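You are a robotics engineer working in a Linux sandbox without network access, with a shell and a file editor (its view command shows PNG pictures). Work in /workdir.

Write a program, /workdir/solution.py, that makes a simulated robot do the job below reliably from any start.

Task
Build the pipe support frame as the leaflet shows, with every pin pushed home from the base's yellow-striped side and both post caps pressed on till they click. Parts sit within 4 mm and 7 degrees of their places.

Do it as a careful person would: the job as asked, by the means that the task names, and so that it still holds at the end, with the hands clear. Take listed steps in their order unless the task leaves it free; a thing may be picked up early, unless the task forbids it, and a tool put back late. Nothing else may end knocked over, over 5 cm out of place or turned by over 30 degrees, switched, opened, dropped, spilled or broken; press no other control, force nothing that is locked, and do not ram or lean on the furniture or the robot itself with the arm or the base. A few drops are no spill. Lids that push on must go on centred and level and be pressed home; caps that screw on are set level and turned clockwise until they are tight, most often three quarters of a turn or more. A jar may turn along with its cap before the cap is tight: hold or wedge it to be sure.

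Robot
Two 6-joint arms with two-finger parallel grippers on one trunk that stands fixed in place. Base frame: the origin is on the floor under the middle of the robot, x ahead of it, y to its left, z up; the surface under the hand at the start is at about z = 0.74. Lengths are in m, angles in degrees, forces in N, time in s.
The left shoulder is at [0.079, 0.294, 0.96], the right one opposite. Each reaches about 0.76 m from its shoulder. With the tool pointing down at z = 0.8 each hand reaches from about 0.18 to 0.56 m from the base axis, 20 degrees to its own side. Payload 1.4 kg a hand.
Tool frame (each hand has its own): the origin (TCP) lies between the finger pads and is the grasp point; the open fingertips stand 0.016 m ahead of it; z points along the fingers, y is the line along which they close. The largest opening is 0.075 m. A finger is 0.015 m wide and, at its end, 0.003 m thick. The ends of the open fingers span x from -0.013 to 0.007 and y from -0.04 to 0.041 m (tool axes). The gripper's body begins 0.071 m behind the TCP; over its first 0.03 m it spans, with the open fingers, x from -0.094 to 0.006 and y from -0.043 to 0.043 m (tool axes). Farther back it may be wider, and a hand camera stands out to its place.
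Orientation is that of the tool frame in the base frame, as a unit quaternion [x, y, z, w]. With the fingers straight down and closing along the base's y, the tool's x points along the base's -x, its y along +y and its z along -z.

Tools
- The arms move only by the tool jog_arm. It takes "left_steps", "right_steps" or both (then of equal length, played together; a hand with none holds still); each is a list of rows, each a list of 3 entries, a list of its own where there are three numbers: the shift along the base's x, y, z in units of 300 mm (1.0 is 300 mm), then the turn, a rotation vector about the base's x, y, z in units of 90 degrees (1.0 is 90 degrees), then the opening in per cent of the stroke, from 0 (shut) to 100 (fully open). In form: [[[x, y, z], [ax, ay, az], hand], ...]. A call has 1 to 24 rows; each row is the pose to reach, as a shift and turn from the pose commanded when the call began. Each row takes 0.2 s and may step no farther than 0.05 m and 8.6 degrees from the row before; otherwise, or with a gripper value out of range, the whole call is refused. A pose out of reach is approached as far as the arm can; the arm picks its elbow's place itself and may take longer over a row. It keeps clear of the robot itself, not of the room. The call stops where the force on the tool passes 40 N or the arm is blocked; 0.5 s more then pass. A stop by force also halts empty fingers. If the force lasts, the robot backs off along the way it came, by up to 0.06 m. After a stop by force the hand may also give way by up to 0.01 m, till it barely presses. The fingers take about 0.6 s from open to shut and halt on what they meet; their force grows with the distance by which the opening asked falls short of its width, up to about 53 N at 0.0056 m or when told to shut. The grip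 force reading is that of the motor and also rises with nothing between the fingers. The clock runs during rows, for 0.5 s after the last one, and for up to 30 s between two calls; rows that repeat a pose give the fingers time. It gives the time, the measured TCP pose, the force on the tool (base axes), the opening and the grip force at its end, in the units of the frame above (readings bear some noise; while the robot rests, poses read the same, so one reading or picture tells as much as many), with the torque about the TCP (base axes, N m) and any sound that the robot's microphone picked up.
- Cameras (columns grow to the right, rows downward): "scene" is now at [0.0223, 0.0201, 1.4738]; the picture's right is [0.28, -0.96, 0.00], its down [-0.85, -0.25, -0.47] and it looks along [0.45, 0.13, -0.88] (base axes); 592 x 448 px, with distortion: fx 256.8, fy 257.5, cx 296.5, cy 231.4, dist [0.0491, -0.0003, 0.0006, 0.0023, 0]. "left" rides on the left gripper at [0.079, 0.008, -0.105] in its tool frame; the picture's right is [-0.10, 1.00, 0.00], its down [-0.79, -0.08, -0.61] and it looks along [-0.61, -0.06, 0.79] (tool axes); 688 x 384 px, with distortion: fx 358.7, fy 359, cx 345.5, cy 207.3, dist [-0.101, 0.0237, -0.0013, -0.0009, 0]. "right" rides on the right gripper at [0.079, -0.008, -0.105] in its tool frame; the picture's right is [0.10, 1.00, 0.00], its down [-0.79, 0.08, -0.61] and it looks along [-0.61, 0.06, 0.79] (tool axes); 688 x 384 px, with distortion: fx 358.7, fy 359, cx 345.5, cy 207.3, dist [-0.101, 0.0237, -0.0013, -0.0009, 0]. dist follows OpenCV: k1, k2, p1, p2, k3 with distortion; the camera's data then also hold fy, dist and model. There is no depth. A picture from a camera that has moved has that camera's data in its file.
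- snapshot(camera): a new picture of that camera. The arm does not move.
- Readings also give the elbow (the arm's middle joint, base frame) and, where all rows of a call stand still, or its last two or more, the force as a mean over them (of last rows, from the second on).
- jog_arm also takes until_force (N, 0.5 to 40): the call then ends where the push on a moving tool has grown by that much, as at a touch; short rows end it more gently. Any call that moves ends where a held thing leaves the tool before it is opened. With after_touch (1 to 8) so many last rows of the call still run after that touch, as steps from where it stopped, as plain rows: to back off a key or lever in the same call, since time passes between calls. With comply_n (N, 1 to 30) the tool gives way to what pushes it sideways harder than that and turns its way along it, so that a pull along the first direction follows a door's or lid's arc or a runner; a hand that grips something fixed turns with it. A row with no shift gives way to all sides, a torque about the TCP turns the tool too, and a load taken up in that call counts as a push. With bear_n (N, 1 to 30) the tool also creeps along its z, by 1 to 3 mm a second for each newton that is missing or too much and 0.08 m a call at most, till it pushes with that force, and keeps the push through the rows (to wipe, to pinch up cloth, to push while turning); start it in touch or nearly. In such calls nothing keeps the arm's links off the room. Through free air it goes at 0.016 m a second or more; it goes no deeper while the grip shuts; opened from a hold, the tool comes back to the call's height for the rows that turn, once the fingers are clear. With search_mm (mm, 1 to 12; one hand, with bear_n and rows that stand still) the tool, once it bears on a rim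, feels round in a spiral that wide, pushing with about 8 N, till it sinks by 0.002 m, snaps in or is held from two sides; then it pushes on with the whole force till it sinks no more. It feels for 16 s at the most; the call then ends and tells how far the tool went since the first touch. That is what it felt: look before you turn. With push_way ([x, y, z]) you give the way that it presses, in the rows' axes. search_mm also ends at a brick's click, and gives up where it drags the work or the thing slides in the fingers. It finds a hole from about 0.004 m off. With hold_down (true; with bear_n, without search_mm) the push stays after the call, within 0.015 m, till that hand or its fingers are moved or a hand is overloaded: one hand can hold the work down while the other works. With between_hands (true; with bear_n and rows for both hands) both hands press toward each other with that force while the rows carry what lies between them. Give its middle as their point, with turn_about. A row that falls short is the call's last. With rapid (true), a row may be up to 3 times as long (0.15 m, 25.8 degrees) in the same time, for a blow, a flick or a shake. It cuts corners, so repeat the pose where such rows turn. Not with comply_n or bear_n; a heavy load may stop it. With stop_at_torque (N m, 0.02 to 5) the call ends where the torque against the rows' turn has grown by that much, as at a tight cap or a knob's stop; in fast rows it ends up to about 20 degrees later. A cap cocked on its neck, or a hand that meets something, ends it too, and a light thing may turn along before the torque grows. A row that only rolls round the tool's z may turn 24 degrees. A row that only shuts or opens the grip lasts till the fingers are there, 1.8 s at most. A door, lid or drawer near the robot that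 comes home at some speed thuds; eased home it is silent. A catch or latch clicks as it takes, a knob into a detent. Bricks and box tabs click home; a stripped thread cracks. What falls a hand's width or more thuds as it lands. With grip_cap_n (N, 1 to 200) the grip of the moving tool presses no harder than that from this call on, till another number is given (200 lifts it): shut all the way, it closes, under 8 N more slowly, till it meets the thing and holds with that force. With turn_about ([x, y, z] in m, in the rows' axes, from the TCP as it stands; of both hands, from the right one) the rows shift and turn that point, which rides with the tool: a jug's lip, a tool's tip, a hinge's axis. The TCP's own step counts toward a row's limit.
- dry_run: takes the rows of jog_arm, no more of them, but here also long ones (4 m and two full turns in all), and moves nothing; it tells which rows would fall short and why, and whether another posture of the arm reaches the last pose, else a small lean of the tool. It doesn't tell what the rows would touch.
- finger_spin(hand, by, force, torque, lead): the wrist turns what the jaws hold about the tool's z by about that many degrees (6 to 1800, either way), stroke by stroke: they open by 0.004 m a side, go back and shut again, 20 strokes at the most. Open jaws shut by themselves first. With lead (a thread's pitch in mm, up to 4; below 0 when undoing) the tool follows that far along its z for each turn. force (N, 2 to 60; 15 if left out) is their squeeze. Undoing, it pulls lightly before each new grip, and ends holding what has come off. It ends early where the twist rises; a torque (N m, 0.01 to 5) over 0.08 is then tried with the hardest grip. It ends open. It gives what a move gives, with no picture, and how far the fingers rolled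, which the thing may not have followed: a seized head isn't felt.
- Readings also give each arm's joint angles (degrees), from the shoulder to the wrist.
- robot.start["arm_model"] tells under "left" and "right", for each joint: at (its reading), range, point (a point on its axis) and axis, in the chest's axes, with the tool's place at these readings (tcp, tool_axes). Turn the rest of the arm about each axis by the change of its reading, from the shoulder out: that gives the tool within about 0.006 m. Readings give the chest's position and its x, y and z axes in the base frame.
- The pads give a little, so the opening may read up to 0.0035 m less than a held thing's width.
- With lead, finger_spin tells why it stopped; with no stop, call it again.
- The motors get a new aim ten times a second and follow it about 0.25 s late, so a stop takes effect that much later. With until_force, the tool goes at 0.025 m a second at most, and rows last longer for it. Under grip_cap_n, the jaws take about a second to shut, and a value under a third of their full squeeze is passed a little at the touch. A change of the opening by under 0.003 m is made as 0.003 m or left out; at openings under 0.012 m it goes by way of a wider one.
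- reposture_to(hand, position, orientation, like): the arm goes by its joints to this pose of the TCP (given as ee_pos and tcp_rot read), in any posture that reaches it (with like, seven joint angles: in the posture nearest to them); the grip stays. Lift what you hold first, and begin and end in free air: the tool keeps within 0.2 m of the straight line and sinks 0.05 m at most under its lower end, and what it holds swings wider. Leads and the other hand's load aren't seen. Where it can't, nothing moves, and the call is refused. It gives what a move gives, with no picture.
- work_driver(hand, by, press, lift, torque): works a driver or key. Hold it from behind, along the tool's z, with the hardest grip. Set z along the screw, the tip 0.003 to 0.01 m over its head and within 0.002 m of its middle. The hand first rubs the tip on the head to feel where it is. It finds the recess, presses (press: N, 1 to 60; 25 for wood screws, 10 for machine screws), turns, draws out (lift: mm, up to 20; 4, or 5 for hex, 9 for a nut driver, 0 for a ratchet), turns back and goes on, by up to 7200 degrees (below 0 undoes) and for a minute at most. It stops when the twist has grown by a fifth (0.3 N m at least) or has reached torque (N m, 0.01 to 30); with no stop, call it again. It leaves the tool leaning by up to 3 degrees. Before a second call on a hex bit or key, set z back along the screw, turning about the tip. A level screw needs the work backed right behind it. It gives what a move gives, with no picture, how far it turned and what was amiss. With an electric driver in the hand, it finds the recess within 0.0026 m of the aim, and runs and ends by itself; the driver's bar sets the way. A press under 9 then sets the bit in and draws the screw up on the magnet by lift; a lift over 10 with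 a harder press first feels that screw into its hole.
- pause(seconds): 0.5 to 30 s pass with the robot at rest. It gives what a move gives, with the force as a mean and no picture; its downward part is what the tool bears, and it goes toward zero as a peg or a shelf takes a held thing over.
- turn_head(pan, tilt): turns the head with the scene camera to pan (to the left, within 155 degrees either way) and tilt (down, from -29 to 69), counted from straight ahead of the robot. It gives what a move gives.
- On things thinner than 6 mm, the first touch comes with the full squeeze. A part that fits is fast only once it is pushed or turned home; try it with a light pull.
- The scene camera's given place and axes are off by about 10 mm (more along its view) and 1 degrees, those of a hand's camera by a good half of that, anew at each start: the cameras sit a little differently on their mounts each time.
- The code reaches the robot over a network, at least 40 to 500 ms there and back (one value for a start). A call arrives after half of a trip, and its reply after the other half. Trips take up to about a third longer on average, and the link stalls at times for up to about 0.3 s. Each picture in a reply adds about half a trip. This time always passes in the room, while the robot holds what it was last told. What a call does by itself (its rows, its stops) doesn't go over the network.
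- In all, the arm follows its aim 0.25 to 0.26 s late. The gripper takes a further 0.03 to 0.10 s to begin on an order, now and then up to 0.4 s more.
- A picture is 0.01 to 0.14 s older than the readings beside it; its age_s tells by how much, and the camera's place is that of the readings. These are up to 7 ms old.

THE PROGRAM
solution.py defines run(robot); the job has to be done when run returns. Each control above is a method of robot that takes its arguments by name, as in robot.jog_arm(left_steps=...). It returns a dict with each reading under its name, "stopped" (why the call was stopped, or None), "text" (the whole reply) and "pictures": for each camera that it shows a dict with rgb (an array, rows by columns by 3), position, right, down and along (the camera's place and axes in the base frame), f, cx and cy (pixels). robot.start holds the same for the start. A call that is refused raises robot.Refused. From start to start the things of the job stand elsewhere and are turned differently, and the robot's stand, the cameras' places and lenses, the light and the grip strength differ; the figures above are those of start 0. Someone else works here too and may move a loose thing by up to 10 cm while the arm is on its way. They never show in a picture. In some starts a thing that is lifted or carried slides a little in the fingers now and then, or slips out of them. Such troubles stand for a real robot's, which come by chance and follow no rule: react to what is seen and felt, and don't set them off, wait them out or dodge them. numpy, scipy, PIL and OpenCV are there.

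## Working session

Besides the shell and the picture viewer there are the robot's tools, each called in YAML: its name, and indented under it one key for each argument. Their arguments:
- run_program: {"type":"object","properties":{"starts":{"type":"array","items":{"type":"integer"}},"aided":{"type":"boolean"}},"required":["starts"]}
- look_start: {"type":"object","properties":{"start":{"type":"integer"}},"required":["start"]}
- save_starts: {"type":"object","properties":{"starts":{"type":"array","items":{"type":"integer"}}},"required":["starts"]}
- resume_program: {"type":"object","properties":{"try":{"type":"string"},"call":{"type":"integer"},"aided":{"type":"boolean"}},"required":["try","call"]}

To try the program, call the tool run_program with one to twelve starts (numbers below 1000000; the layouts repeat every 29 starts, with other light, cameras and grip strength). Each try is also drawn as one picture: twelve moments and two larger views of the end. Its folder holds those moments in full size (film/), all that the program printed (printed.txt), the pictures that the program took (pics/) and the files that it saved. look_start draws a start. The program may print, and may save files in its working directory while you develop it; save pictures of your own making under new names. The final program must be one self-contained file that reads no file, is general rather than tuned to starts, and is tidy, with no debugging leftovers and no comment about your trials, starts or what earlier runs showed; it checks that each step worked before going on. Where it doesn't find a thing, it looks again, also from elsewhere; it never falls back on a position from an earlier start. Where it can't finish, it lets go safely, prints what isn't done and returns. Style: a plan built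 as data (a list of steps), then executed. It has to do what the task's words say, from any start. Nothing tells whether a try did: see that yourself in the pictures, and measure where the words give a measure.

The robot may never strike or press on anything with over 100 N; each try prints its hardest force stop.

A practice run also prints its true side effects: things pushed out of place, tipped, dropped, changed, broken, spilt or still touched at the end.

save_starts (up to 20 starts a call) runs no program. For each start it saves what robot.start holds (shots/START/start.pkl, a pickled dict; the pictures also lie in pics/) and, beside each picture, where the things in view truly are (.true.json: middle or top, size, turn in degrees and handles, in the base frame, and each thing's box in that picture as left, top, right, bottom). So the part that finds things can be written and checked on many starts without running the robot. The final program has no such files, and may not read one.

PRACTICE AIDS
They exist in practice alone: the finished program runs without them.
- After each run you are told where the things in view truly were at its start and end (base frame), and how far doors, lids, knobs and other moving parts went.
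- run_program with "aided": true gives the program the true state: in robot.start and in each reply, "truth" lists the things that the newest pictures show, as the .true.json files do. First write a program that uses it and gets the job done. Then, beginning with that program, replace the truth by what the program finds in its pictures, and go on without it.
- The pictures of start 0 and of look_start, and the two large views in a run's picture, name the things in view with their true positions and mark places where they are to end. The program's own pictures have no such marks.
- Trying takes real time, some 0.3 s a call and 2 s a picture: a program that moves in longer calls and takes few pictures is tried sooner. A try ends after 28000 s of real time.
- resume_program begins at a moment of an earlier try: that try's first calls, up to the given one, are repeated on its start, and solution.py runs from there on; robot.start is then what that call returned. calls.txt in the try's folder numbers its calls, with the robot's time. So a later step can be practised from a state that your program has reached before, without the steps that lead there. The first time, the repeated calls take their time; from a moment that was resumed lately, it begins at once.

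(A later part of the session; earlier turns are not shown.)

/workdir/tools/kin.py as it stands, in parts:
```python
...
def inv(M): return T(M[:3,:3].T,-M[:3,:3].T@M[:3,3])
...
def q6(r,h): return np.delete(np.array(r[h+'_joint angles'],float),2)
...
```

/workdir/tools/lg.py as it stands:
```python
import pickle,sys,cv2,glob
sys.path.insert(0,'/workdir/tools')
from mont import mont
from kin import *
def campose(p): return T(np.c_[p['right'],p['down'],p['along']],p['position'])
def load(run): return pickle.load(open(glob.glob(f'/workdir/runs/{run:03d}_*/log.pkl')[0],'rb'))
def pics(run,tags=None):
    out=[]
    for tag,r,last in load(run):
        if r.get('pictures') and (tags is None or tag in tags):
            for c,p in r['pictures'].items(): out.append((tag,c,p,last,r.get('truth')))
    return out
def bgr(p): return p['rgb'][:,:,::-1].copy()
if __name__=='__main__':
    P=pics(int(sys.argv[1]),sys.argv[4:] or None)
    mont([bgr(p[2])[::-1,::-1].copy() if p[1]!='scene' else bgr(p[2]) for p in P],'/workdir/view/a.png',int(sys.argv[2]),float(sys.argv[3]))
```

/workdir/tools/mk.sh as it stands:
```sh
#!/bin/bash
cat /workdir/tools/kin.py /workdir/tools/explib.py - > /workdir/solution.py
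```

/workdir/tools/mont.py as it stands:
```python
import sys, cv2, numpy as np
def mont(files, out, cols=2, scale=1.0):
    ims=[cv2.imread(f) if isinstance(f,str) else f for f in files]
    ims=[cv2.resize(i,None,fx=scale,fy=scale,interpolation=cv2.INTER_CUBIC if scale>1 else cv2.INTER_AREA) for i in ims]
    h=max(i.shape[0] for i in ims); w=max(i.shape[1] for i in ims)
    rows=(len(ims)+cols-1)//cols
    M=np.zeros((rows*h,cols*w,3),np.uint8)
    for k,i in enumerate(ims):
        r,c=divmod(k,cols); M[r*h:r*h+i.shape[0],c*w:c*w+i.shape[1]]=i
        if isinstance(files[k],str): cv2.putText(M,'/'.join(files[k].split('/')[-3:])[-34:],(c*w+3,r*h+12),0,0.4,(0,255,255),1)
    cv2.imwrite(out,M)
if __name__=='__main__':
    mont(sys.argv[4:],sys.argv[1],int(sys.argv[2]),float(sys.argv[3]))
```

View /workdir/view/a.png

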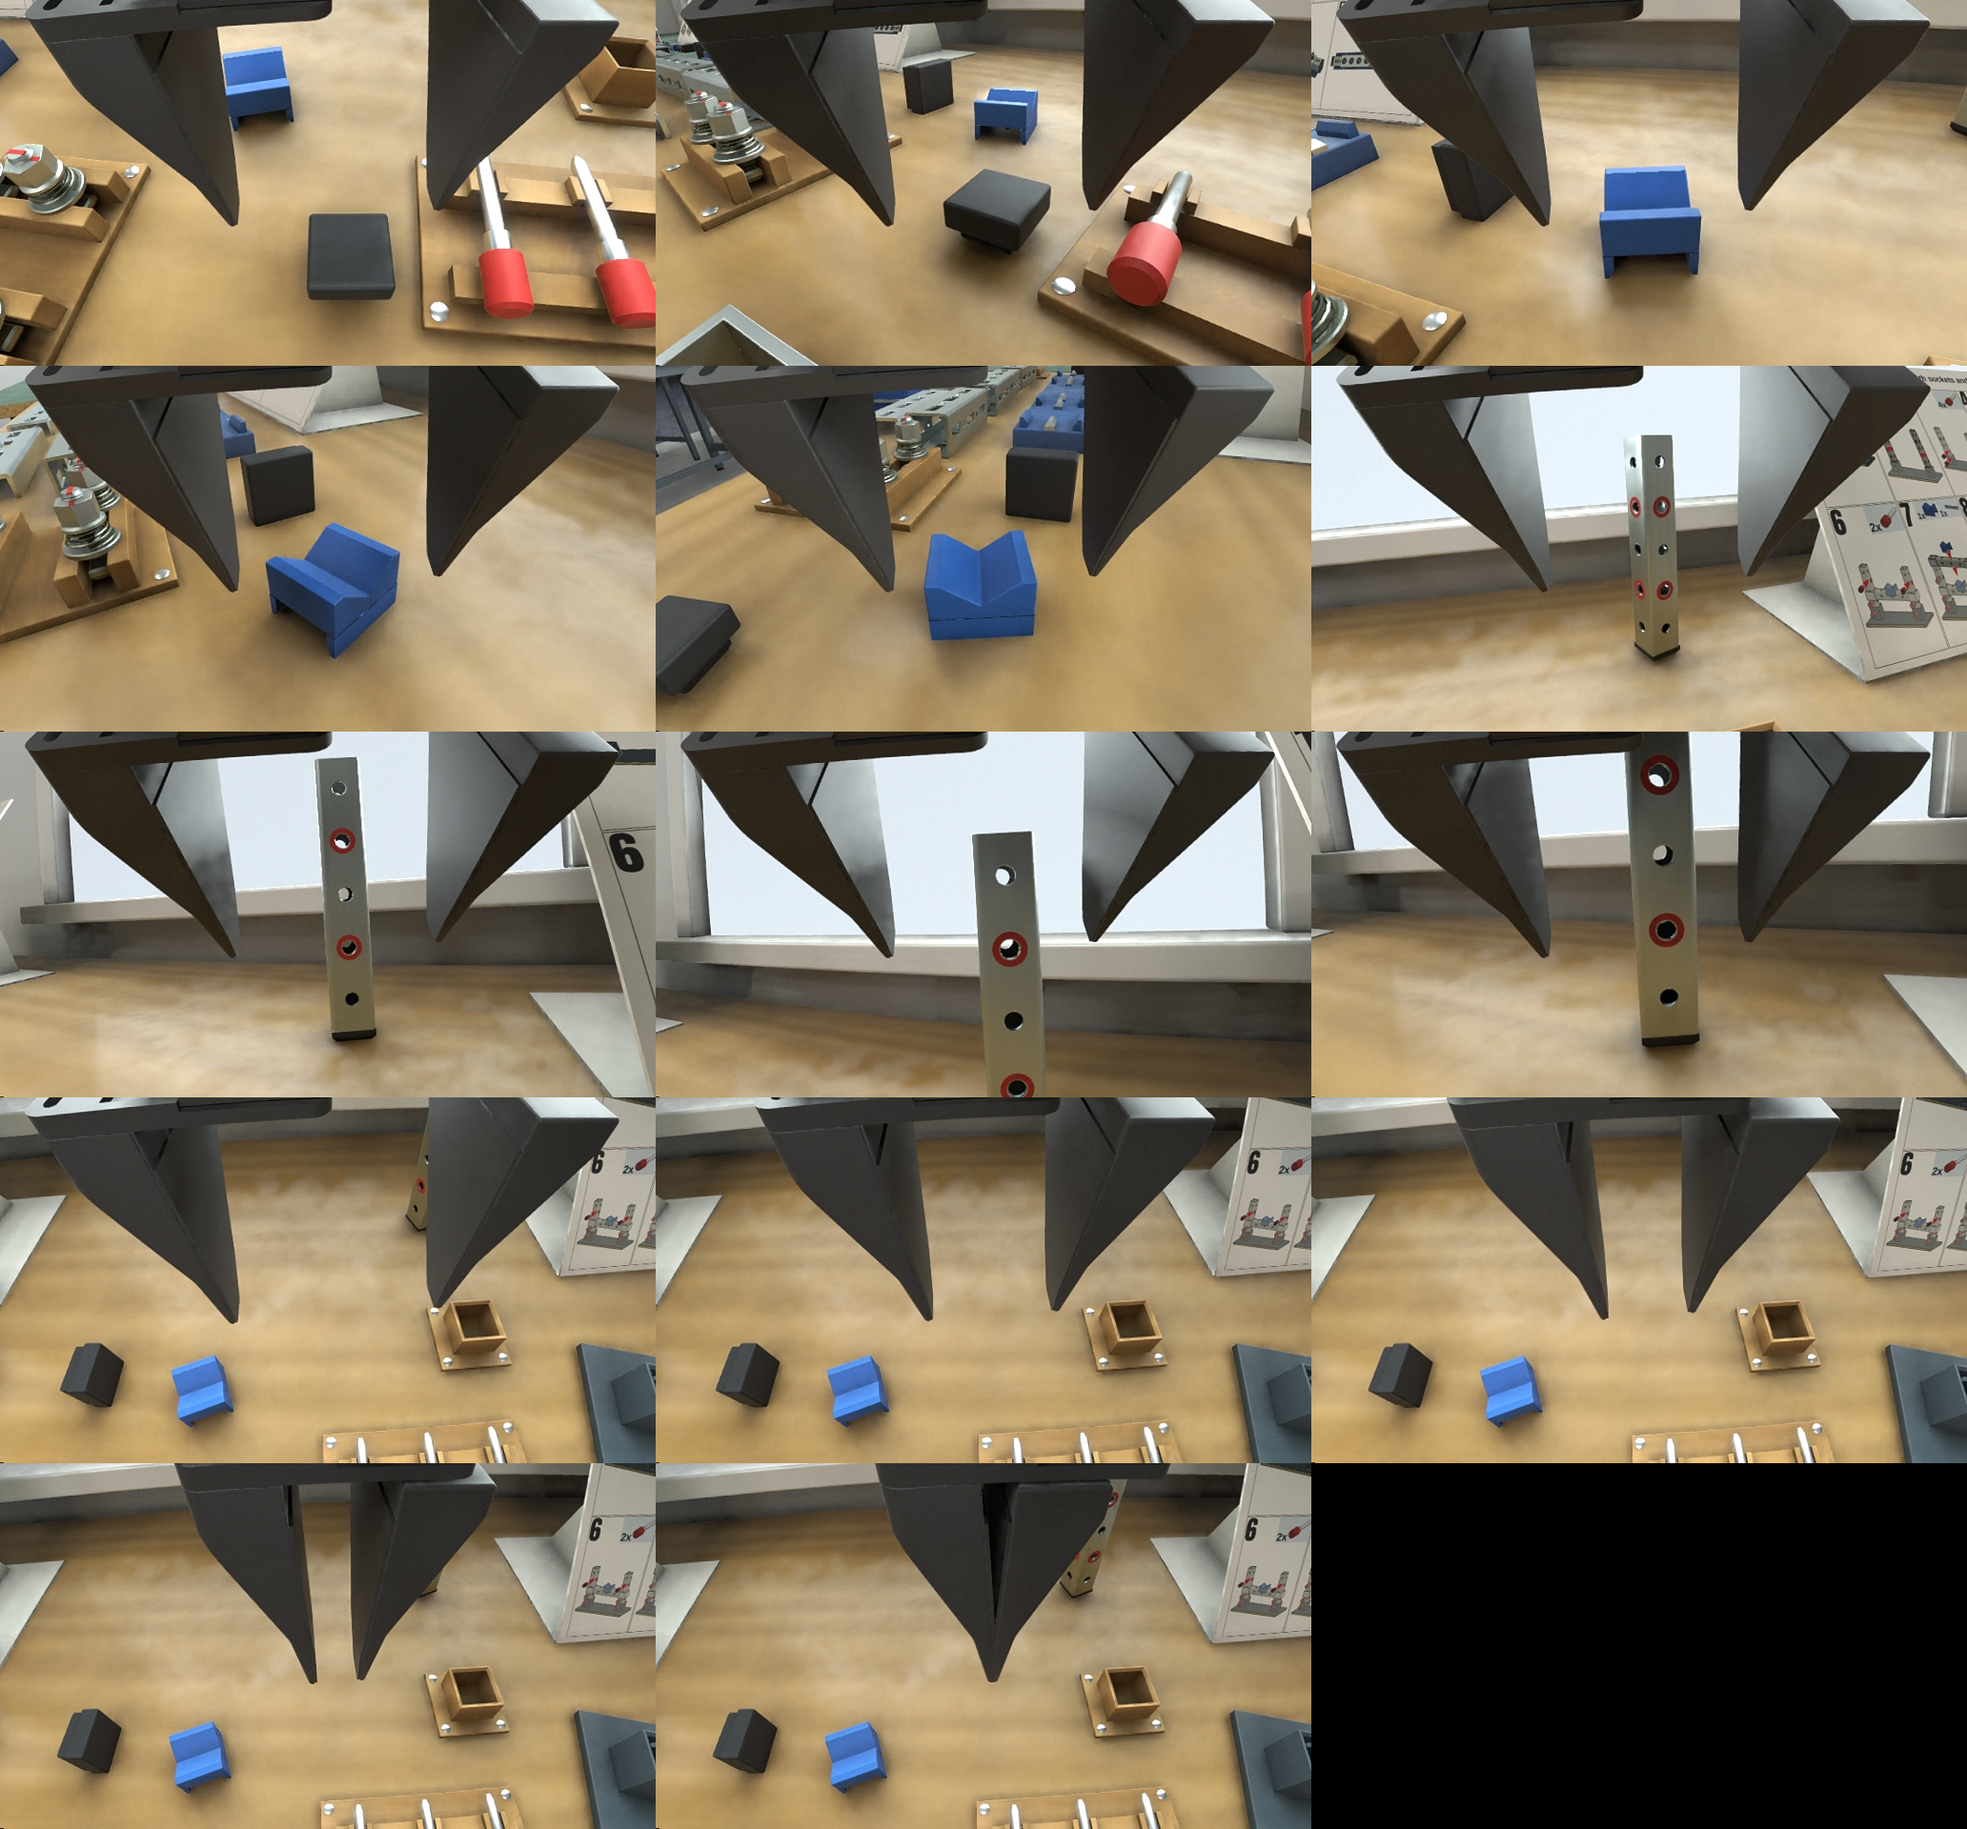

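```bash
cd /workdir
python3 - <<'E'
import sys; sys.path.insert(0,'/workdir/tools')
from lg import *
P=pics(5)
print([(i,p[0]) for i,p in enumerate(P)])
def crop(i,x0,y0,w,h,s=4):
    im=bgr(P[i][2])[::-1,::-1]
    c=cv2.resize(im[y0:y0+h,x0:x0+w],None,fx=s,fy=s,interpolation=cv2.INTER_CUBIC)
    c=(255*(c/255.)**0.7).astype(np.uint8)
    return c
mont([crop(2,290,130,150,160),crop(4,290,180,150,160),crop(3,290,130,150,160),crop(9,200,220,270,160),crop(16,280,150,150,160),crop(19,260,150,150,160)],'/workdir/view/a.png',3,0.62)
E
```

```text
[(0, 'base'), (1, 'base'), (2, 'sock'), (3, 'sock'), (4, 'sock'), (5, 'sock'), (6, 'pin'), (7, 'pin'), (8, 'pin'), (9, 'pin'), (10, 'pin'), (11, 'bar'), (12, 'bar'), (13, 'bar'), (14, 'bar'), (15, 'cap'), (16, 'cap'), (17, 'cradle'), (18, 'cradle'), (19, 'cradle'), (20, 'holder'), (21, 'post'), (22, 'post'), (23, 'post'), (24, 'post'), (25, 'fing'), (26, 'fing'), (27, 'fing'), (28, 'fing'), (29, 'fing')]
```

View /workdir/view/a.png

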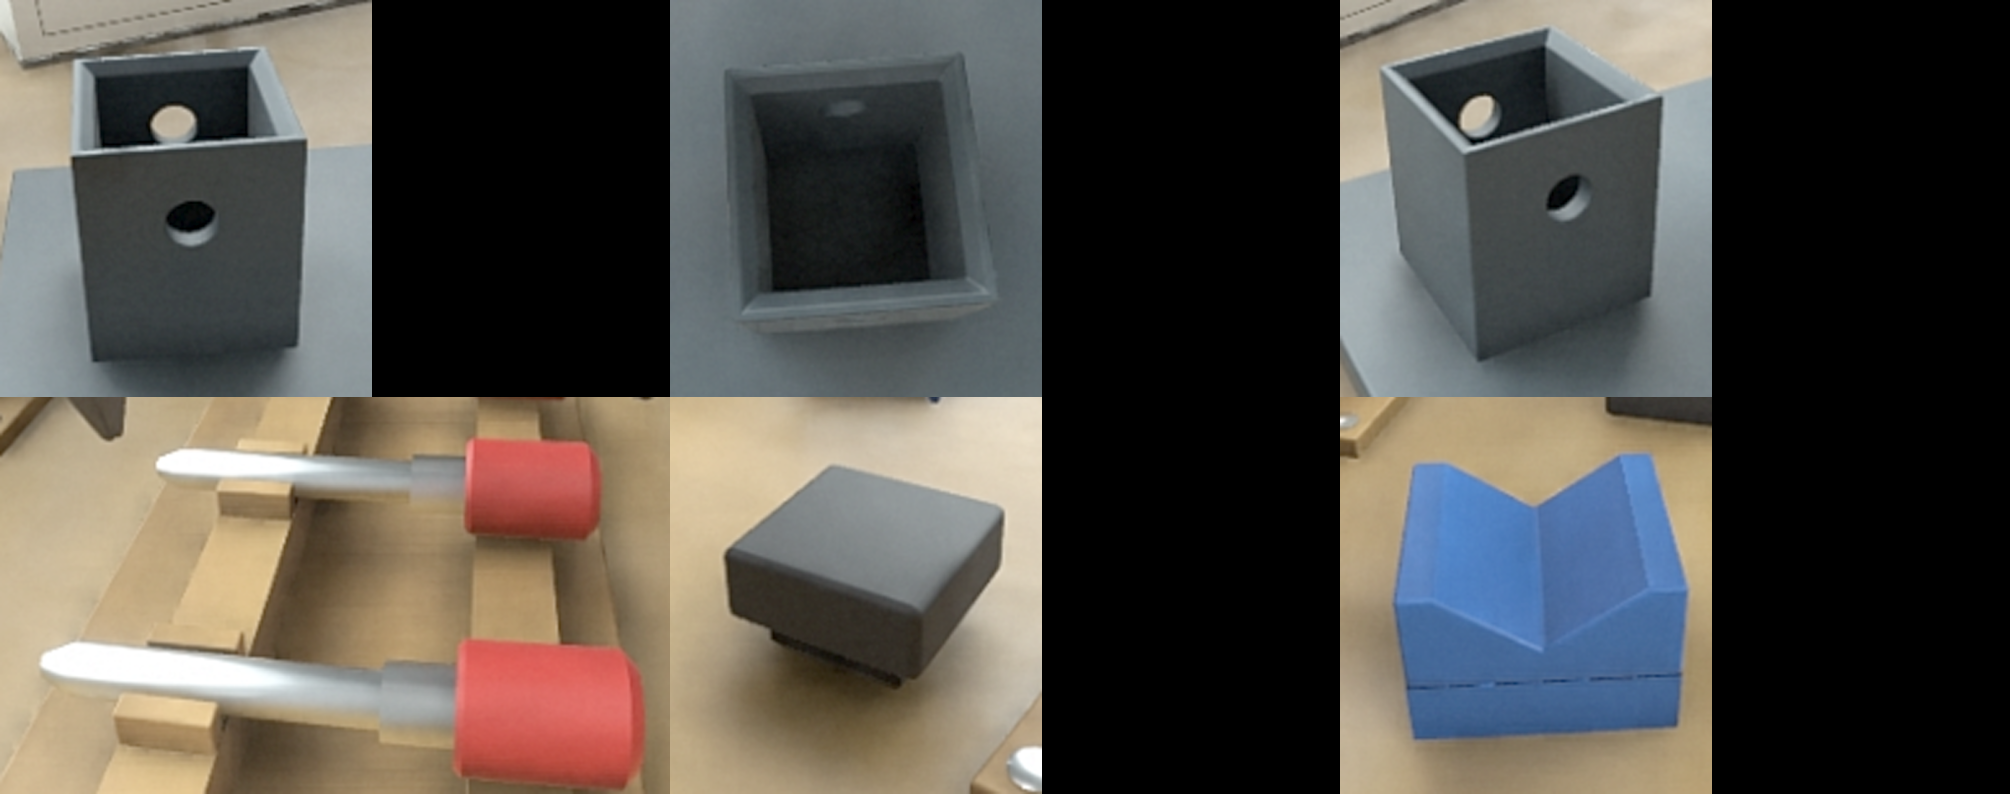

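```bash
mkdir -p /workdir/src; cd /workdir/src; cat > 10_geom.py <<'E'
import itertools
from dataclasses import dataclass, field

import cv2
import numpy as np
from scipy.spatial import ConvexHull
from scipy.spatial.transform import Rotation

MM = 0.001
DEG = np.pi / 180
EX, EY, EZ = np.eye(3)


# ---------------------------------------------------------------- rigid motions

def pose(at=(0, 0, 0), turn=(0, 0, 0)):
    """4x4 pose from a position and a rotation vector (radians) or rotation matrix."""
    out = np.eye(4)
    turn = np.asarray(turn, float)
    out[:3, :3] = turn if turn.ndim == 2 else cv2.Rodrigues(turn)[0]
    out[:3, 3] = at
    return out


def shift(x=0.0, y=0.0, z=0.0):
    return pose((x, y, z))


def spin(axis, degrees):
    return pose(turn=axis * degrees * DEG)


def inverse(p):
    return pose(-p[:3, :3].T @ p[:3, 3], p[:3, :3].T)


def apply(p, points):
    return np.asarray(points, float) @ p[:3, :3].T + p[:3, 3]


def rotvec(matrix):
    return Rotation.from_matrix(matrix[:3, :3]).as_rotvec()


def nudge(p, step):
    """Pose p moved by a small step (shift, rotation vector) in its own axes."""
    return p @ pose(step[:3], step[3:])


def step_between(a, b):
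    """The step for which nudge(a, step) is b."""
    d = inverse(a) @ b
    return np.r_[d[:3, 3], rotvec(d)]


def gap(a, b):
    """Distance (m) and angle (degrees) between two poses."""
    d = step_between(a, b)
    return np.linalg.norm(d[:3]), np.linalg.norm(d[3:]) / DEG


def adjoint(p):
    """Turns a small step in p's own axes into the same step in its parent's axes."""
    out = np.zeros((6, 6))
    out[:3, :3] = out[3:, 3:] = p[:3, :3]
    out[:3, 3:] = np.cross(p[:3, 3], p[:3, :3].T).T
    return out


def spread(mm, degrees):
    """Covariance of a pose from its standard deviations along and about its axes."""
    return np.diag(np.r_[np.broadcast_to(mm, 3) * MM, np.broadcast_to(degrees, 3) * DEG] ** 2)


def unit(v):
    v = np.asarray(v, float)
    return v / np.maximum(np.linalg.norm(v, axis=-1, keepdims=True), 1e-12)


def heading(p):
    """Direction of a pose's x axis about the vertical, in degrees."""
    return np.arctan2(p[1, 0], p[0, 0]) / DEG


def wrap(degrees, period=360.0):
    return (degrees + period / 2) % period - period / 2

E
cat > 20_shape.py <<'E'

# ---------------------------------------------------------------- shapes

ANY, DARKER, REDDER, BLUER, LIGHTER = range(5)
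CUES = np.array([[0, 0, 0], [-.58, -.58, -.58], [1.2, -1.2, 0], [-1.0, 0, 1.0], [.58, .58, .58]])


class Solid:
    """A convex body that hides what lies behind it and that nothing may run into."""

    def __init__(self, corners):
        self.corners = np.asarray(corners, float)
        self.planes = np.unique(ConvexHull(self.corners).equations.round(7), axis=0)

    def hides(self, eye, points, margin):
        """Which of the sight lines from eye to the points pass through the body grown by margin."""
        normals, offsets = self.planes[:, :3], self.planes[:, 3] - margin
        start = normals @ eye + offsets
        slope = (points - eye) @ normals.T
        slope[np.abs(slope) < 1e-12] = 1e-12
        t = -start / slope
        enter = np.where(slope < 0, t, 0).max(axis=1)
        leave = np.where(slope > 0, t, 1).min(axis=1)
        return enter < np.minimum(leave, 1)

    def distance(self, points):
        """A lower bound of the points' distances from the body, negative inside it."""
        return (points @ self.planes[:, :3].T + self.planes[:, 3]).max(axis=-1)


def box(x, y, z):
    """Solid between the given pairs of limits, in mm."""
    return Solid(np.array(list(itertools.product(x, y, z))) * MM)


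class Shape:
    """A part's solids, and points along its edges. The builders take mm.

    Every edge point has a tangent, the normals of the two faces that meet there, a rounding
    radius, a colour cue that holds towards the inside, and a name for the edge it lies on.
    """

    SHARP, DECAL, BARREL = range(3)

    def __init__(self, pitch):
        self.pitch = pitch
        self.solids = []
        self.rows = np.zeros((0, 16))
        self.edge_count = 0

    def _add(self, points, tangents, first, second, radius, cue, kind):
        n = len(points)
        columns = [np.asarray(points) * MM] + [np.broadcast_to(v, (n, 3)) for v in (tangents, first, second)]
        extra = np.broadcast_to([radius * MM, cue, kind, self.edge_count], (n, 4))
        self.rows = np.vstack([self.rows, np.hstack(columns + [extra])])
        self.edge_count += 1

    def line(self, a, b, first, second, radius=0.0, cue=ANY, kind=SHARP):
        a, b = np.array(a, float), np.array(b, float)
        n = max(2, int(round(np.linalg.norm(b - a) / self.pitch)))
        t = (np.arange(n) + 1.0) / (n + 1)
        self._add(a + t[:, None] * (b - a), unit(b - a), unit(first), unit(second), radius, cue, kind)

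    def circle(self, centre, axis, radius, cue=ANY, kind=DECAL):
        """A painted circle or a hole's rim (DECAL), or the end of a cylinder (SHARP)."""
        u = unit(np.cross(axis, EZ if abs(axis[2]) < 0.9 else EX))
        n = max(12, int(2 * np.pi * radius / self.pitch * 1.5))
        angles = (np.arange(n)[:, None] + 0.5) * 2 * np.pi / n
        out = np.cos(angles) * u + np.sin(angles) * np.cross(axis, u)
        self._add(np.array(centre) + radius * out, np.cross(axis, out), axis, out, 0, cue, kind)

    def barrel(self, a, b, radius, cue=ANY):
        """Both outlines of a cylinder."""
        for side in (-1, 1):
            self.line(a, b, side * EX, side * EX, radius, cue, self.BARREL)

    def frame(self, centre, half, z, up, outward=1, radius=0.0, cue=ANY, kind=SHARP):
        """A level rectangle where upright walls meet a face that looks up (1) or down (-1)."""
        centre, half = np.array([*centre, z], float), np.array([*np.broadcast_to(half, 2), 0])
        for way, along in ((EX, EY), (-EX, EY), (EY, EX), (-EY, EX)):
            middle = centre + way * half
            faces = (up * EZ, outward * way) if kind == self.SHARP else (outward * way, up * EZ)
            self.line(middle - along * half, middle + along * half, *faces, radius, cue, kind)

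    def uprights(self, centre, half, low, high, radius=0.0, cue=ANY):
        for sx, sy in itertools.product((-1, 1), repeat=2):
            x, y = np.array(centre) + np.array([sx, sy]) * half
            self.line((x, y, low), (x, y, high), sx * EX, sy * EY, radius, cue)

    def tube(self, centre, outer, inner, low, high):
        x, y = centre
        for s in (-1, 1):
            self.solids += [box((x + s * inner, x + s * outer), (y - outer, y + outer), (low, high)),
                            box((x - outer, x + outer), (y + s * inner, y + s * outer), (low, high))]

    def seen_from(self, eye):
        """The edge points that show from eye: places, tangents, outward ways, cues, trusts, edge names."""
        at, tangent, first, second = (self.rows[:, i:i + 3].copy() for i in (0, 3, 6, 9))
        radius, cue, kind, edge = self.rows[:, 12:].T
        sight = unit(eye - at)
        facing_first, facing_second = (sight * first).sum(1), (sight * second).sum(1)
        sharp, decal, barrel = (kind == k for k in (self.SHARP, self.DECAL, self.BARREL))
        outline = sharp & (facing_first * facing_second < 0)
        crease = sharp & (np.minimum(facing_first, facing_second) > 0.12)
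        across = unit(np.cross(tangent, sight))
        side = np.where(barrel, first[:, 0], (across * np.where(decal[:, None], second, first + second)).sum(1))
        out = across * np.sign(side)[:, None]
        axis = at - np.where(sharp, radius, 0)[:, None] * (first + second)
        at = axis + radius[:, None] * np.where(crease[:, None], unit(first + second), out)
        keep = (outline | crease | barrel | (decal & (facing_first > 0.3))) & (np.abs((tangent * sight).sum(1)) < 0.95)
        for solid in self.solids:
            keep[keep] = ~solid.hides(eye, at[keep], -0.35 * MM - 0.3 * radius[keep].max(initial=0) * ~barrel.any())
        trust = np.where(crease, np.where(radius > 0, 0.25, 0.7), 1.0)
        cue = np.where(crease, ANY, cue).astype(int)
        return at[keep], tangent[keep], out[keep], cue[keep], trust[keep], edge[keep].astype(int)

E
cat > 30_fit.py <<'E'

# ---------------------------------------------------------------- fitting shapes to pictures

class Picture:
    """A camera's picture, with the lens model and the solids that stand in the way."""

    def __init__(self, data):
        self.rgb = np.ascontiguousarray(data["rgb"])
        self.smooth = cv2.GaussianBlur(self.rgb.astype(np.float32), (0, 0), 0.6)
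        self.size = np.array(self.rgb.shape[1::-1])
        self.focal = np.array([data["f"], data.get("fy", data["f"])])
        self.centre = np.array([data["cx"], data["cy"]]) - 0.5
        self.dist = np.array(data.get("dist", np.zeros(5)), float)
        axes = np.column_stack([data["right"], data["down"], data["along"]])
        self.given = pose(data["position"], Rotation.from_matrix(axes).as_matrix())
        self.blockers = []
        self._responses = {}

    def project(self, points):
        depth = np.maximum(points[..., 2], 1e-3)
        x, y = points[..., 0] / depth, points[..., 1] / depth
        k1, k2, p1, p2, k3 = self.dist
        r2 = np.minimum(x * x + y * y, 4.0)
        radial = 1 + r2 * (k1 + r2 * (k2 + r2 * k3))
        return np.stack([x * radial + 2 * p1 * x * y + p2 * (r2 + 2 * x * x),
                         y * radial + 2 * p2 * x * y + p1 * (r2 + 2 * y * y)], axis=-1) * self.focal + self.centre

    def rays(self, pixels):
        matrix = np.array([[self.focal[0], 0, self.centre[0]], [0, self.focal[1], self.centre[1]], [0, 0, 1]])
        flat = cv2.undistortPoints(np.asarray(pixels, float).reshape(-1, 1, 2), matrix, self.dist)[:, 0]
        return np.column_stack([flat, np.ones(len(flat))])

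    def shows(self, points, border=4):
        """Which points (camera axes) lie in the picture with nothing known in front of them."""
        pixels = self.project(points)
        keep = (points[:, 2] > 0.02) & (pixels > border).all(1) & (pixels < self.size - 1 - border).all(1)
        for place, solids, margin in self.blockers:
            back = inverse(place)
            local = apply(back, points)
            for solid in solids:
                keep[keep] = ~solid.hides(back[:3, 3], local[keep], margin)
        return keep

    def sample(self, pixels, image=None):
        image = self.smooth if image is None else image
        pixels = pixels.astype(np.float32)
        return cv2.remap(image, pixels[..., 0], pixels[..., 1], cv2.INTER_LINEAR, borderMode=cv2.BORDER_REPLICATE)


class Outline:
    """The edges of a shape as they would show in a picture with the shape at `place` (camera axes)."""

    def __init__(self, picture, shape, place):
        at, tangent, out, cue, trust, edge = shape.seen_from(inverse(place)[:3, 3])
        keep = picture.shows(apply(place, at))
        self.share = keep.mean() if len(keep) else 0.0
        self.picture, self.place = picture, place
        self.at, self.cue, self.trust, self.edge = at[keep], cue[keep], trust[keep], edge[keep]
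        self.pixels = self.pixels_at(place)
        along = unit(picture.project(apply(place, self.at + 1e-4 * tangent[keep])) - self.pixels)
        self.normal = along[:, ::-1] * [1, -1]
        outward = picture.project(apply(place, self.at + 1e-4 * out[keep])) - self.pixels
        self.normal *= np.where((outward * self.normal).sum(1) < 0, -1, 1)[:, None]

    def pixels_at(self, place):
        return self.picture.project(apply(place, self.at))

    def offsets(self, place):
        """How far each point moves along its normal, in pixels, if the shape stands at place."""
        return ((self.pixels_at(place) - self.pixels) * self.normal).sum(1)

    def jacobian(self):
        return np.column_stack([self.offsets(nudge(self.place, 1e-5 * e)) for e in np.eye(6)]) / 1e-5

    def profiles(self, reach):
        """Edge strength (about 1 for a plain edge) along each point's normal, every half pixel."""
        steps = np.arange(-reach - 0.5, reach + 1, 0.5)
        line = self.pixels[:, None] + steps[None, :, None] * self.normal[:, None]
        along = self.normal[:, None, ::-1] * [1, -1]
        before, middle, after = (self.picture.sample(line + k * along) for k in (-1.5, 0, 1.5))
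        colour = (before + middle + after) / 3
        inward = colour[:, :-2] - colour[:, 2:]
        cued = np.maximum((inward * CUES[self.cue][:, None]).sum(2), 0)
        slope = np.where(self.cue[:, None] == ANY, np.linalg.norm(inward, axis=2), cued)
        askew = np.linalg.norm(after - before, axis=2)[:, 1:-1] / 3
        straight = slope ** 2 / (slope ** 2 + 2 * askew ** 2 + 1e-6)
        scale = 3.0 + 0.05 * colour[:, 1:-1].mean(2)
        return steps[1:-1], slope, slope * straight / scale

    def candidates(self, reach, count=4):
        """The strongest edges across each point: their offsets in pixels and their merits in 0..1."""
        steps, slope, strength = self.profiles(reach)
        low, mid, high = slope[:, :-2], slope[:, 1:-1], slope[:, 2:]
        peaks = np.where((mid >= low) & (mid > high), strength[:, 1:-1], 0)
        where = steps[1:-1] + 0.25 * (high - low) / np.maximum(2 * mid - low - high, 1e-6)
        best = np.argsort(-peaks, axis=1)[:, :count]
        peaks = np.take_along_axis(peaks, best, 1)
        merit = peaks ** 2 / (peaks ** 2 + 0.6 ** 2) * (peaks / (peaks[:, :1] + 1e-6)) ** 0.25
        return np.where(peaks > 0, np.take_along_axis(where, best, 1), 1e3), merit


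@dataclass
class Fit:
    place: np.ndarray
    info: np.ndarray
    support: float
    points: int
    surprise: float
    worth: float


def settle(picture, shape, start, prior, cov, reaches=(6, 3, 2.5)):
    """Draws a shape's edges onto the picture's, from `start`, against a prior belief (prior, cov)."""
    place, stiffness = start, np.linalg.inv(cov)
    for reach in reaches:
        outline = Outline(picture, shape, place)
        if len(outline.at) < 8:
            return Fit(start, np.zeros((6, 6)), 0.0, 0, 0.0, -np.inf)
        found, merit = outline.candidates(reach)
        jacobian, back = outline.jacobian(), step_between(place, prior)
        per_edge = np.bincount(outline.edge)[outline.edge]
        trust = outline.trust / (0.5 ** 2 + 0.25 ** 2 * np.minimum(per_edge, 12))
        step = np.zeros(6)
        for width in np.geomspace(max(reach / 2, 0.8), 0.8, 6):
            miss = found - (jacobian @ step)[:, None]
            match = merit * np.exp(-0.5 * (miss / width) ** 2)
            share = match / (match.sum(1, keepdims=True) + 0.15)
            info = (jacobian.T * (trust * share.sum(1))) @ jacobian
            pull = jacobian.T @ (trust * (share * np.where(share > 0, found, 0)).sum(1))
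            step = np.linalg.solve(info + stiffness, pull + stiffness @ back)
        place = nudge(place, step)
    hits = (merit * np.exp(-0.5 * (found - (jacobian @ step)[:, None]) ** 2)).max(1)
    off = step_between(prior, place)
    surprise = off @ stiffness @ off
    support = (hits * outline.trust).sum() / outline.trust.sum()
    return Fit(place, info, support, len(hits), surprise, support - 0.004 * surprise)


def fit(picture, shape, prior, cov, tries=3):
    """Finds a shape near where it is believed to be (camera axes), anywhere within that belief."""
    outline = Outline(picture, shape, prior)
    if len(outline.at) < 8:
        return Fit(prior, np.zeros((6, 6)), 0.0, 0, 0.0, -np.inf)
    root = np.linalg.cholesky(cov)
    moves = outline.jacobian() @ root
    _, sizes, ways = np.linalg.svd(moves / np.sqrt(len(moves)), full_matrices=False)
    if sizes[0] < 1.2:
        return settle(picture, shape, prior, prior, cov)
    reach = int(np.clip(3.5 * np.linalg.norm(moves, axis=1).max(), 6, 70))
    steps, _, strength = outline.profiles(reach)
    merit = (strength ** 2 / (strength ** 2 + 1.0)).astype(np.float32)
    rng = np.random.default_rng(0)
    draws = np.vstack([np.zeros(6), rng.normal(size=(2500, 6)) * 1.3 * np.minimum(sizes / 2, 1)]) @ ways
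    rows = np.arange(len(moves))
    for blur in np.geomspace(max(sizes[0] / 3, 1.0), 1.0, 4):
        soft = cv2.GaussianBlur(cv2.dilate(merit, np.ones((1, 2 * int(blur) + 1))), (0, 1), 2 * blur)
        index = np.clip(np.rint((draws @ moves.T - steps[0]) * 2).astype(int), 0, len(steps) - 1)
        score = soft[rows, index] @ outline.trust / outline.trust.sum() - 0.003 * (draws ** 2).sum(1)
        kept = []
        for i in np.argsort(-score)[:400]:
            if all(np.linalg.norm(ways @ (draws[i] - other) * sizes) > 1.5 * blur for other in kept):
                kept.append(draws[i])
                if len(kept) == 10:
                    break
        jitter = rng.normal(size=(120, 6)) * np.minimum(0.7 * blur / sizes, 0.6) @ ways
        draws = (np.array(kept)[:, None] + np.vstack([np.zeros(6), jitter])).reshape(-1, 6)
    fits = [settle(picture, shape, nudge(prior, root @ draw), prior, cov) for draw in kept[:tries]]
    return max(fits, key=lambda f: f.worth)

E
cat > /workdir/tools/dev.py <<'E'
import glob,sys,os
sys.path.insert(0,'/workdir/tools')
import lg, kin
from mont import mont
for _f in sorted(glob.glob('/workdir/src/[0-8]*.py')): exec(compile(open(_f).read(),_f,'exec'))
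np.set_printoptions(precision=2,suppress=True,linewidth=170)
def tpose(t):
    z={'frame pin':t['centre'][2]}.get(t['name'],t['foot_top_z'][0])
    return pose((*t['centre'][:2],z),EZ*t['yaw']*DEG)
def draw(pic,items,scale=3,crop=True,pad=25,size=None,flip=True):
    im=cv2.resize(pic.rgb[:,:,::-1],None,fx=scale,fy=scale,interpolation=cv2.INTER_CUBIC)
    im=(255*(im/255.)**0.8).astype(np.uint8); allp=[]
    for k,(shape,place) in enumerate(items):
        o=Outline(pic,shape,place); allp.append(o.pixels)
        for p in o.pixels: cv2.circle(im,tuple(int(round(v)) for v in ((p+.5)*scale-.5)*8),8 if scale>=2 else 4,[(0,255,0),(255,0,255),(0,255,255),(255,255,0)][k%4],-1,cv2.LINE_AA,3)
    A=np.vstack(allp) if allp else []
    if crop and len(A):
        lo=np.maximum(A.min(0)-pad,0)*scale; hi=(A.max(0)+pad)*scale
        im=im[int(lo[1]):int(hi[1]),int(lo[0]):int(hi[0])]
    if size: 
        s=min(size[0]/im.shape[1],size[1]/im.shape[0]); im=cv2.resize(im,None,fx=s,fy=s,interpolation=cv2.INTER_AREA)
    return im[::-1,::-1].copy() if flip else im
def mmdeg(s): return np.r_[s[:3]/MM,s[3:]/DEG]
E
cat > /workdir/tools/dims.py <<'E'
from dev import *
def mk_base(d):
    s=Shape(4); t=d['t']
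    s.solids.append(box((-140,140),(-55,55),(0,t)))
    s.frame((0,0),(140,55),t,1,radius=d['r'],cue=BLUER); s.frame((0,0),(140,55),0,-1,radius=d['r'])
    for x in (-d['x'],d['x']):
        o=d['o']; s.tube((x,0),o,d['i'],t,d['c']); s.tube((x,0),o,o-1,t,57)
        s.frame((x,0),o,d['top'],1); s.uprights((x,0),o,t,57); s.frame((x,0),o,t,1)
        s.frame((x,0),d['i'],d['c'],1,-1)
        for sg in (-1,1): s.circle((x,sg*o,d['hz']),sg*EY,d['hr'])
    return s
base=dict(t=8,r=1,x=100,o=19.5,i=16,c=53,top=57,hz=38,hr=4.5)
def mk_post(d):
    s=Shape(3); s.tube((0,0),15,13,4,190)
    s.uprights((0,0),d['w'],d['f'],190,radius=d['r']); s.frame((0,0),15,190,1); s.frame((0,0),d['i'],190,1,-1)
    s.frame((0,0),15,d['f'],1,cue=DARKER,kind=s.DECAL); s.frame((0,0),d['fb'],0,-1,cue=DARKER)
    for w in (EX,-EX,EY,-EY):
        for k in range(5):
            c=w*15+EZ*(d['z0']+k*d['dz']); s.circle(c,w,d['hr'])
            if k in(1,3): s.circle(c,w,d['rr'],REDDER)
    return s
post=dict(w=15,f=5,r=1.5,i=13,fb=13.5,z0=30,dz=35,hr=4.5,rr=8)
def mk_bar(d):
    s=Shape(4); o=d['o']; w=d['w']; e=d['x']-o
    s.solids.append(box((-e,e),(-w,w),(0,30)))
    for x in(-d['x'],d['x']):
        s.tube((x,0),o,d['i'],0,30); s.frame((x,0),o,30,1); s.frame((x,0),d['i'],30,1,-1); s.uprights((x,0),o,0,30); s.frame((x,0),o,0,-1)
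    for sg in(-1,1):
        s.line((-e,sg*w,d['h']),(e,sg*w,d['h']),EZ,sg*EY,d['r']); s.line((-e,sg*w,0),(e,sg*w,0),-EZ,sg*EY,d['r'])
    for x in(-d['dx'],0,d['dx']):
        s.circle((x,0,d['h']),EZ,d['hr'],DARKER)
        for sg in(-1,1): s.circle((x,sg*w,15),sg*EY,d['hr'])
    return s
bar=dict(o=20,i=16.5,x=100,w=15,h=30,r=1.5,dx=50,hr=4.5)
def mk_pin(d):
    s=Shape(1.5); a=-42; b=a+d['hl']; c=b+d['cl']; e=42-d['tl']
    ang=np.arange(12)*np.pi/6
    for lo,hi,r in((a,b,8.7),(b,c,4.7),(c,e,3.3)): s.solids.append(Solid([(x*MM,r*MM*np.cos(t),r*MM*np.sin(t)) for x in(lo,hi) for t in ang]))
    s.barrel((a+2,0,0),(b-1,0,0),d['hr'],REDDER); s.barrel((b,0,0),(c,0,0),d['cr'],BLUER); s.barrel((c,0,0),(e,0,0),d['sr'],BLUER)
    s.circle((b,0,0),EX,d['hr']-.5,REDDER,s.SHARP); s.circle((a,0,0),-EX,d['er'],REDDER,s.SHARP); s.circle((42,0,0),EX,d['tr'],BLUER,s.SHARP); s.circle((c,0,0),EX,d['cr'],ANY,s.SHARP)
    s.barrel((42-d['tl']/2-1,0,0),(42-d['tl']/2+1,0,0),(d['sr']+d['tr'])/2,BLUER)
    return s
pin=dict(hl=24,cl=10,tl=6,hr=9,cr=5,sr=3.6,er=7.5,tr=1.5)
def mk_cap(d):
    s=Shape(2); z=d['z']; s.solids+=[box((-18,18),(-18,18),(z,23)),box((-12,12),(-12,12),(0,z))]
    s.frame((0,0),18,23,1,radius=d['r'],cue=DARKER); s.frame((0,0),18,z,-1,radius=d['r'],cue=DARKER); s.uprights((0,0),18,z,23,d['r'],DARKER)
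    s.frame((0,0),d['p'],0,-1,cue=DARKER); s.uprights((0,0),d['p'],0,z,0,DARKER)
    return s
cap=dict(z=11,r=1.5,p=12)
def mk_cradle(d):
    s=Shape(2); X,Y,z,v,f,i=22,d['Y'],d['z'],d['v'],d['f'],d['i']
    for a in(-1,1):
        s.solids+=[Solid([np.array([a*x,y,h])*MM for y in(-Y,Y) for x,h in((0,z),(X,z),(X,30),(f,30),(0,v))]),box((-X,X),(a*i,a*Y),(0,z))]
        sl=unit([-a*(30-v),0,f])
        s.line((a*X,-Y,30),(a*X,Y,30),EZ,a*EX,0,BLUER); s.line((a*f,-Y,30),(a*f,Y,30),EZ,sl,0,BLUER); s.line((a*X,-i,z),(a*X,i,z),-EZ,a*EX,0,BLUER)
        s.line((-X,a*Y,0),(X,a*Y,0),-EZ,a*EY,0,BLUER)
        for b in(-1,1):
            s.line((0,b*Y,v),(a*f,b*Y,30),sl,b*EY,0,BLUER); s.line((a*f,b*Y,30),(a*X,b*Y,30),EZ,b*EY,0,BLUER); s.line((a*X,b*i,0),(a*X,b*i,z),a*EX,-b*EY,0,BLUER)
    s.uprights((0,0),np.array([X,Y]),0,30,0,BLUER)
    return s
cradle=dict(Y=19.5,z=10,v=18,f=17,i=16.5)
SP={'frame base':(mk_base,base),'frame post':(mk_post,post),'frame crossbar':(mk_bar,bar),'frame pin':(mk_pin,pin),'post cap':(mk_cap,cap),'pipe cradle':(mk_cradle,cradle)}
TAG={'base':'frame base','sock':'frame base','pin':'frame pin','bar':'frame crossbar','cap':'post cap','cradle':'pipe cradle','post':'frame post'}
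if __name__=='__main__':
  P=lg.pics(5); ims=[]
  for i,(tag,c,p,last,tr) in enumerate(P):
    if tag not in TAG or tag not in sys.argv[1:]: continue
    pic=Picture(p); nm=TAG[tag]; sh=SP[nm][0](SP[nm][1])
    ts=[t for t in tr if t['name']==nm]; t=min(ts,key=lambda t:np.linalg.norm(pic.project(apply(inverse(pic.given),t['centre']))-[345,150]))
    W=tpose(t)
    if tag=='pin': W=W@spin(EZ,90)
    prior=inverse(pic.given)@W; A=adjoint(inverse(prior)@inverse(pic.given)@kin.pose(last,c)@shift(z=-.166)); cov=A@spread(4,2.5)@A.T+spread(1,1)
    f=fit(pic,sh,prior,cov,5)
    true=W@inverse(f.place)
    print(i,tag,round(f.support,2),f.points,round(f.surprise,1),mmdeg(step_between(pic.given,true)),kin.q6(last,c))
    ims.append(draw(pic,[(sh,f.place)],size=(640,420)))
  mont(ims,'/workdir/view/a.png',3,1)
E
cd /workdir/tools; time python3 dims.py base sock bar post
```

```text
0 base 0.65 521 15.2 [ 0.67  1.66 16.33  0.38  3.12 -0.26] [45.8 36.5 71.3 72.  89.7 29. ]
1 base 0.65 501 15.0 [ 7.56  1.48 14.91  0.86  2.   -0.54] [ 50.7  21.5 101.   45.1  98.   32.7]
2 sock 0.66 292 10.8 [ 3.37  2.18 12.44  1.2   2.76 -0.4 ] [ 36.9  18.2 125.9  12.6  98.4  18.4]
3 sock 0.59 524 9.0 [ 1.68  2.91  9.78  1.83  2.35 -0.61] [ 31.5  17.4 127.4  10.4  86.6  -7.7]
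4 sock 0.72 169 18.8 [-0.84  7.61 17.39  1.37  3.23 -0.42] [30.  62.9 49.3 82.2 86.8 12.5]
5 sock 0.53 336 18.1 [ 5.89  5.88 12.    2.99  1.23 -2.19] [ 37.   41.3  84.7  54.6  90.  -32.9]
11 bar 0.8 332 8.1 [-1.72  5.28 12.47 -0.06  2.76 -1.48] [ -2.4   0.6 126.1  68.1  88.    7.4]
12 bar 0.74 290 9.2 [-1.55  6.58 12.58  0.31  2.65 -1.52] [ -3.1  13.4 132.   49.4  88.1   6.7]
13 bar 0.88 183 5.9 [-3.2   5.84  7.65  1.58  2.64 -1.77] [ 11.7 -14.1 149.   45.2  90.2 -68.1]
14 bar 0.79 138 5.3 [ 1.06  3.22  9.6   0.4   3.32 -0.95] [ 31.1  10.7 135.   34.5  89.7   0.7]
21 post 0.71 490 4.9 [-6.73  5.25  7.23  1.13  3.41 -1.43] [  3.9  11.7 120.7   7.9  86.5  -4.6]
22 post 0.77 273 5.5 [ 1.29  2.89 10.17  0.21  2.27 -0.86] [ 21.3  28.2 114.8  -4.5 121.   30.2]
23 post 0.78 193 4.2 [-1.81  0.1   9.58 -0.3   2.73 -0.93] [ 16.   30.7  95.6   9.9 117.6  25.9]
24 post 0.72 228 6.8 [-2.    3.55 10.52  0.73  2.85 -1.  ] [ 13.7  41.9  89.2  14.4 111.6  28. ]
real	0m3.020s
user	0m4.415s
sys	0m0.453s
```

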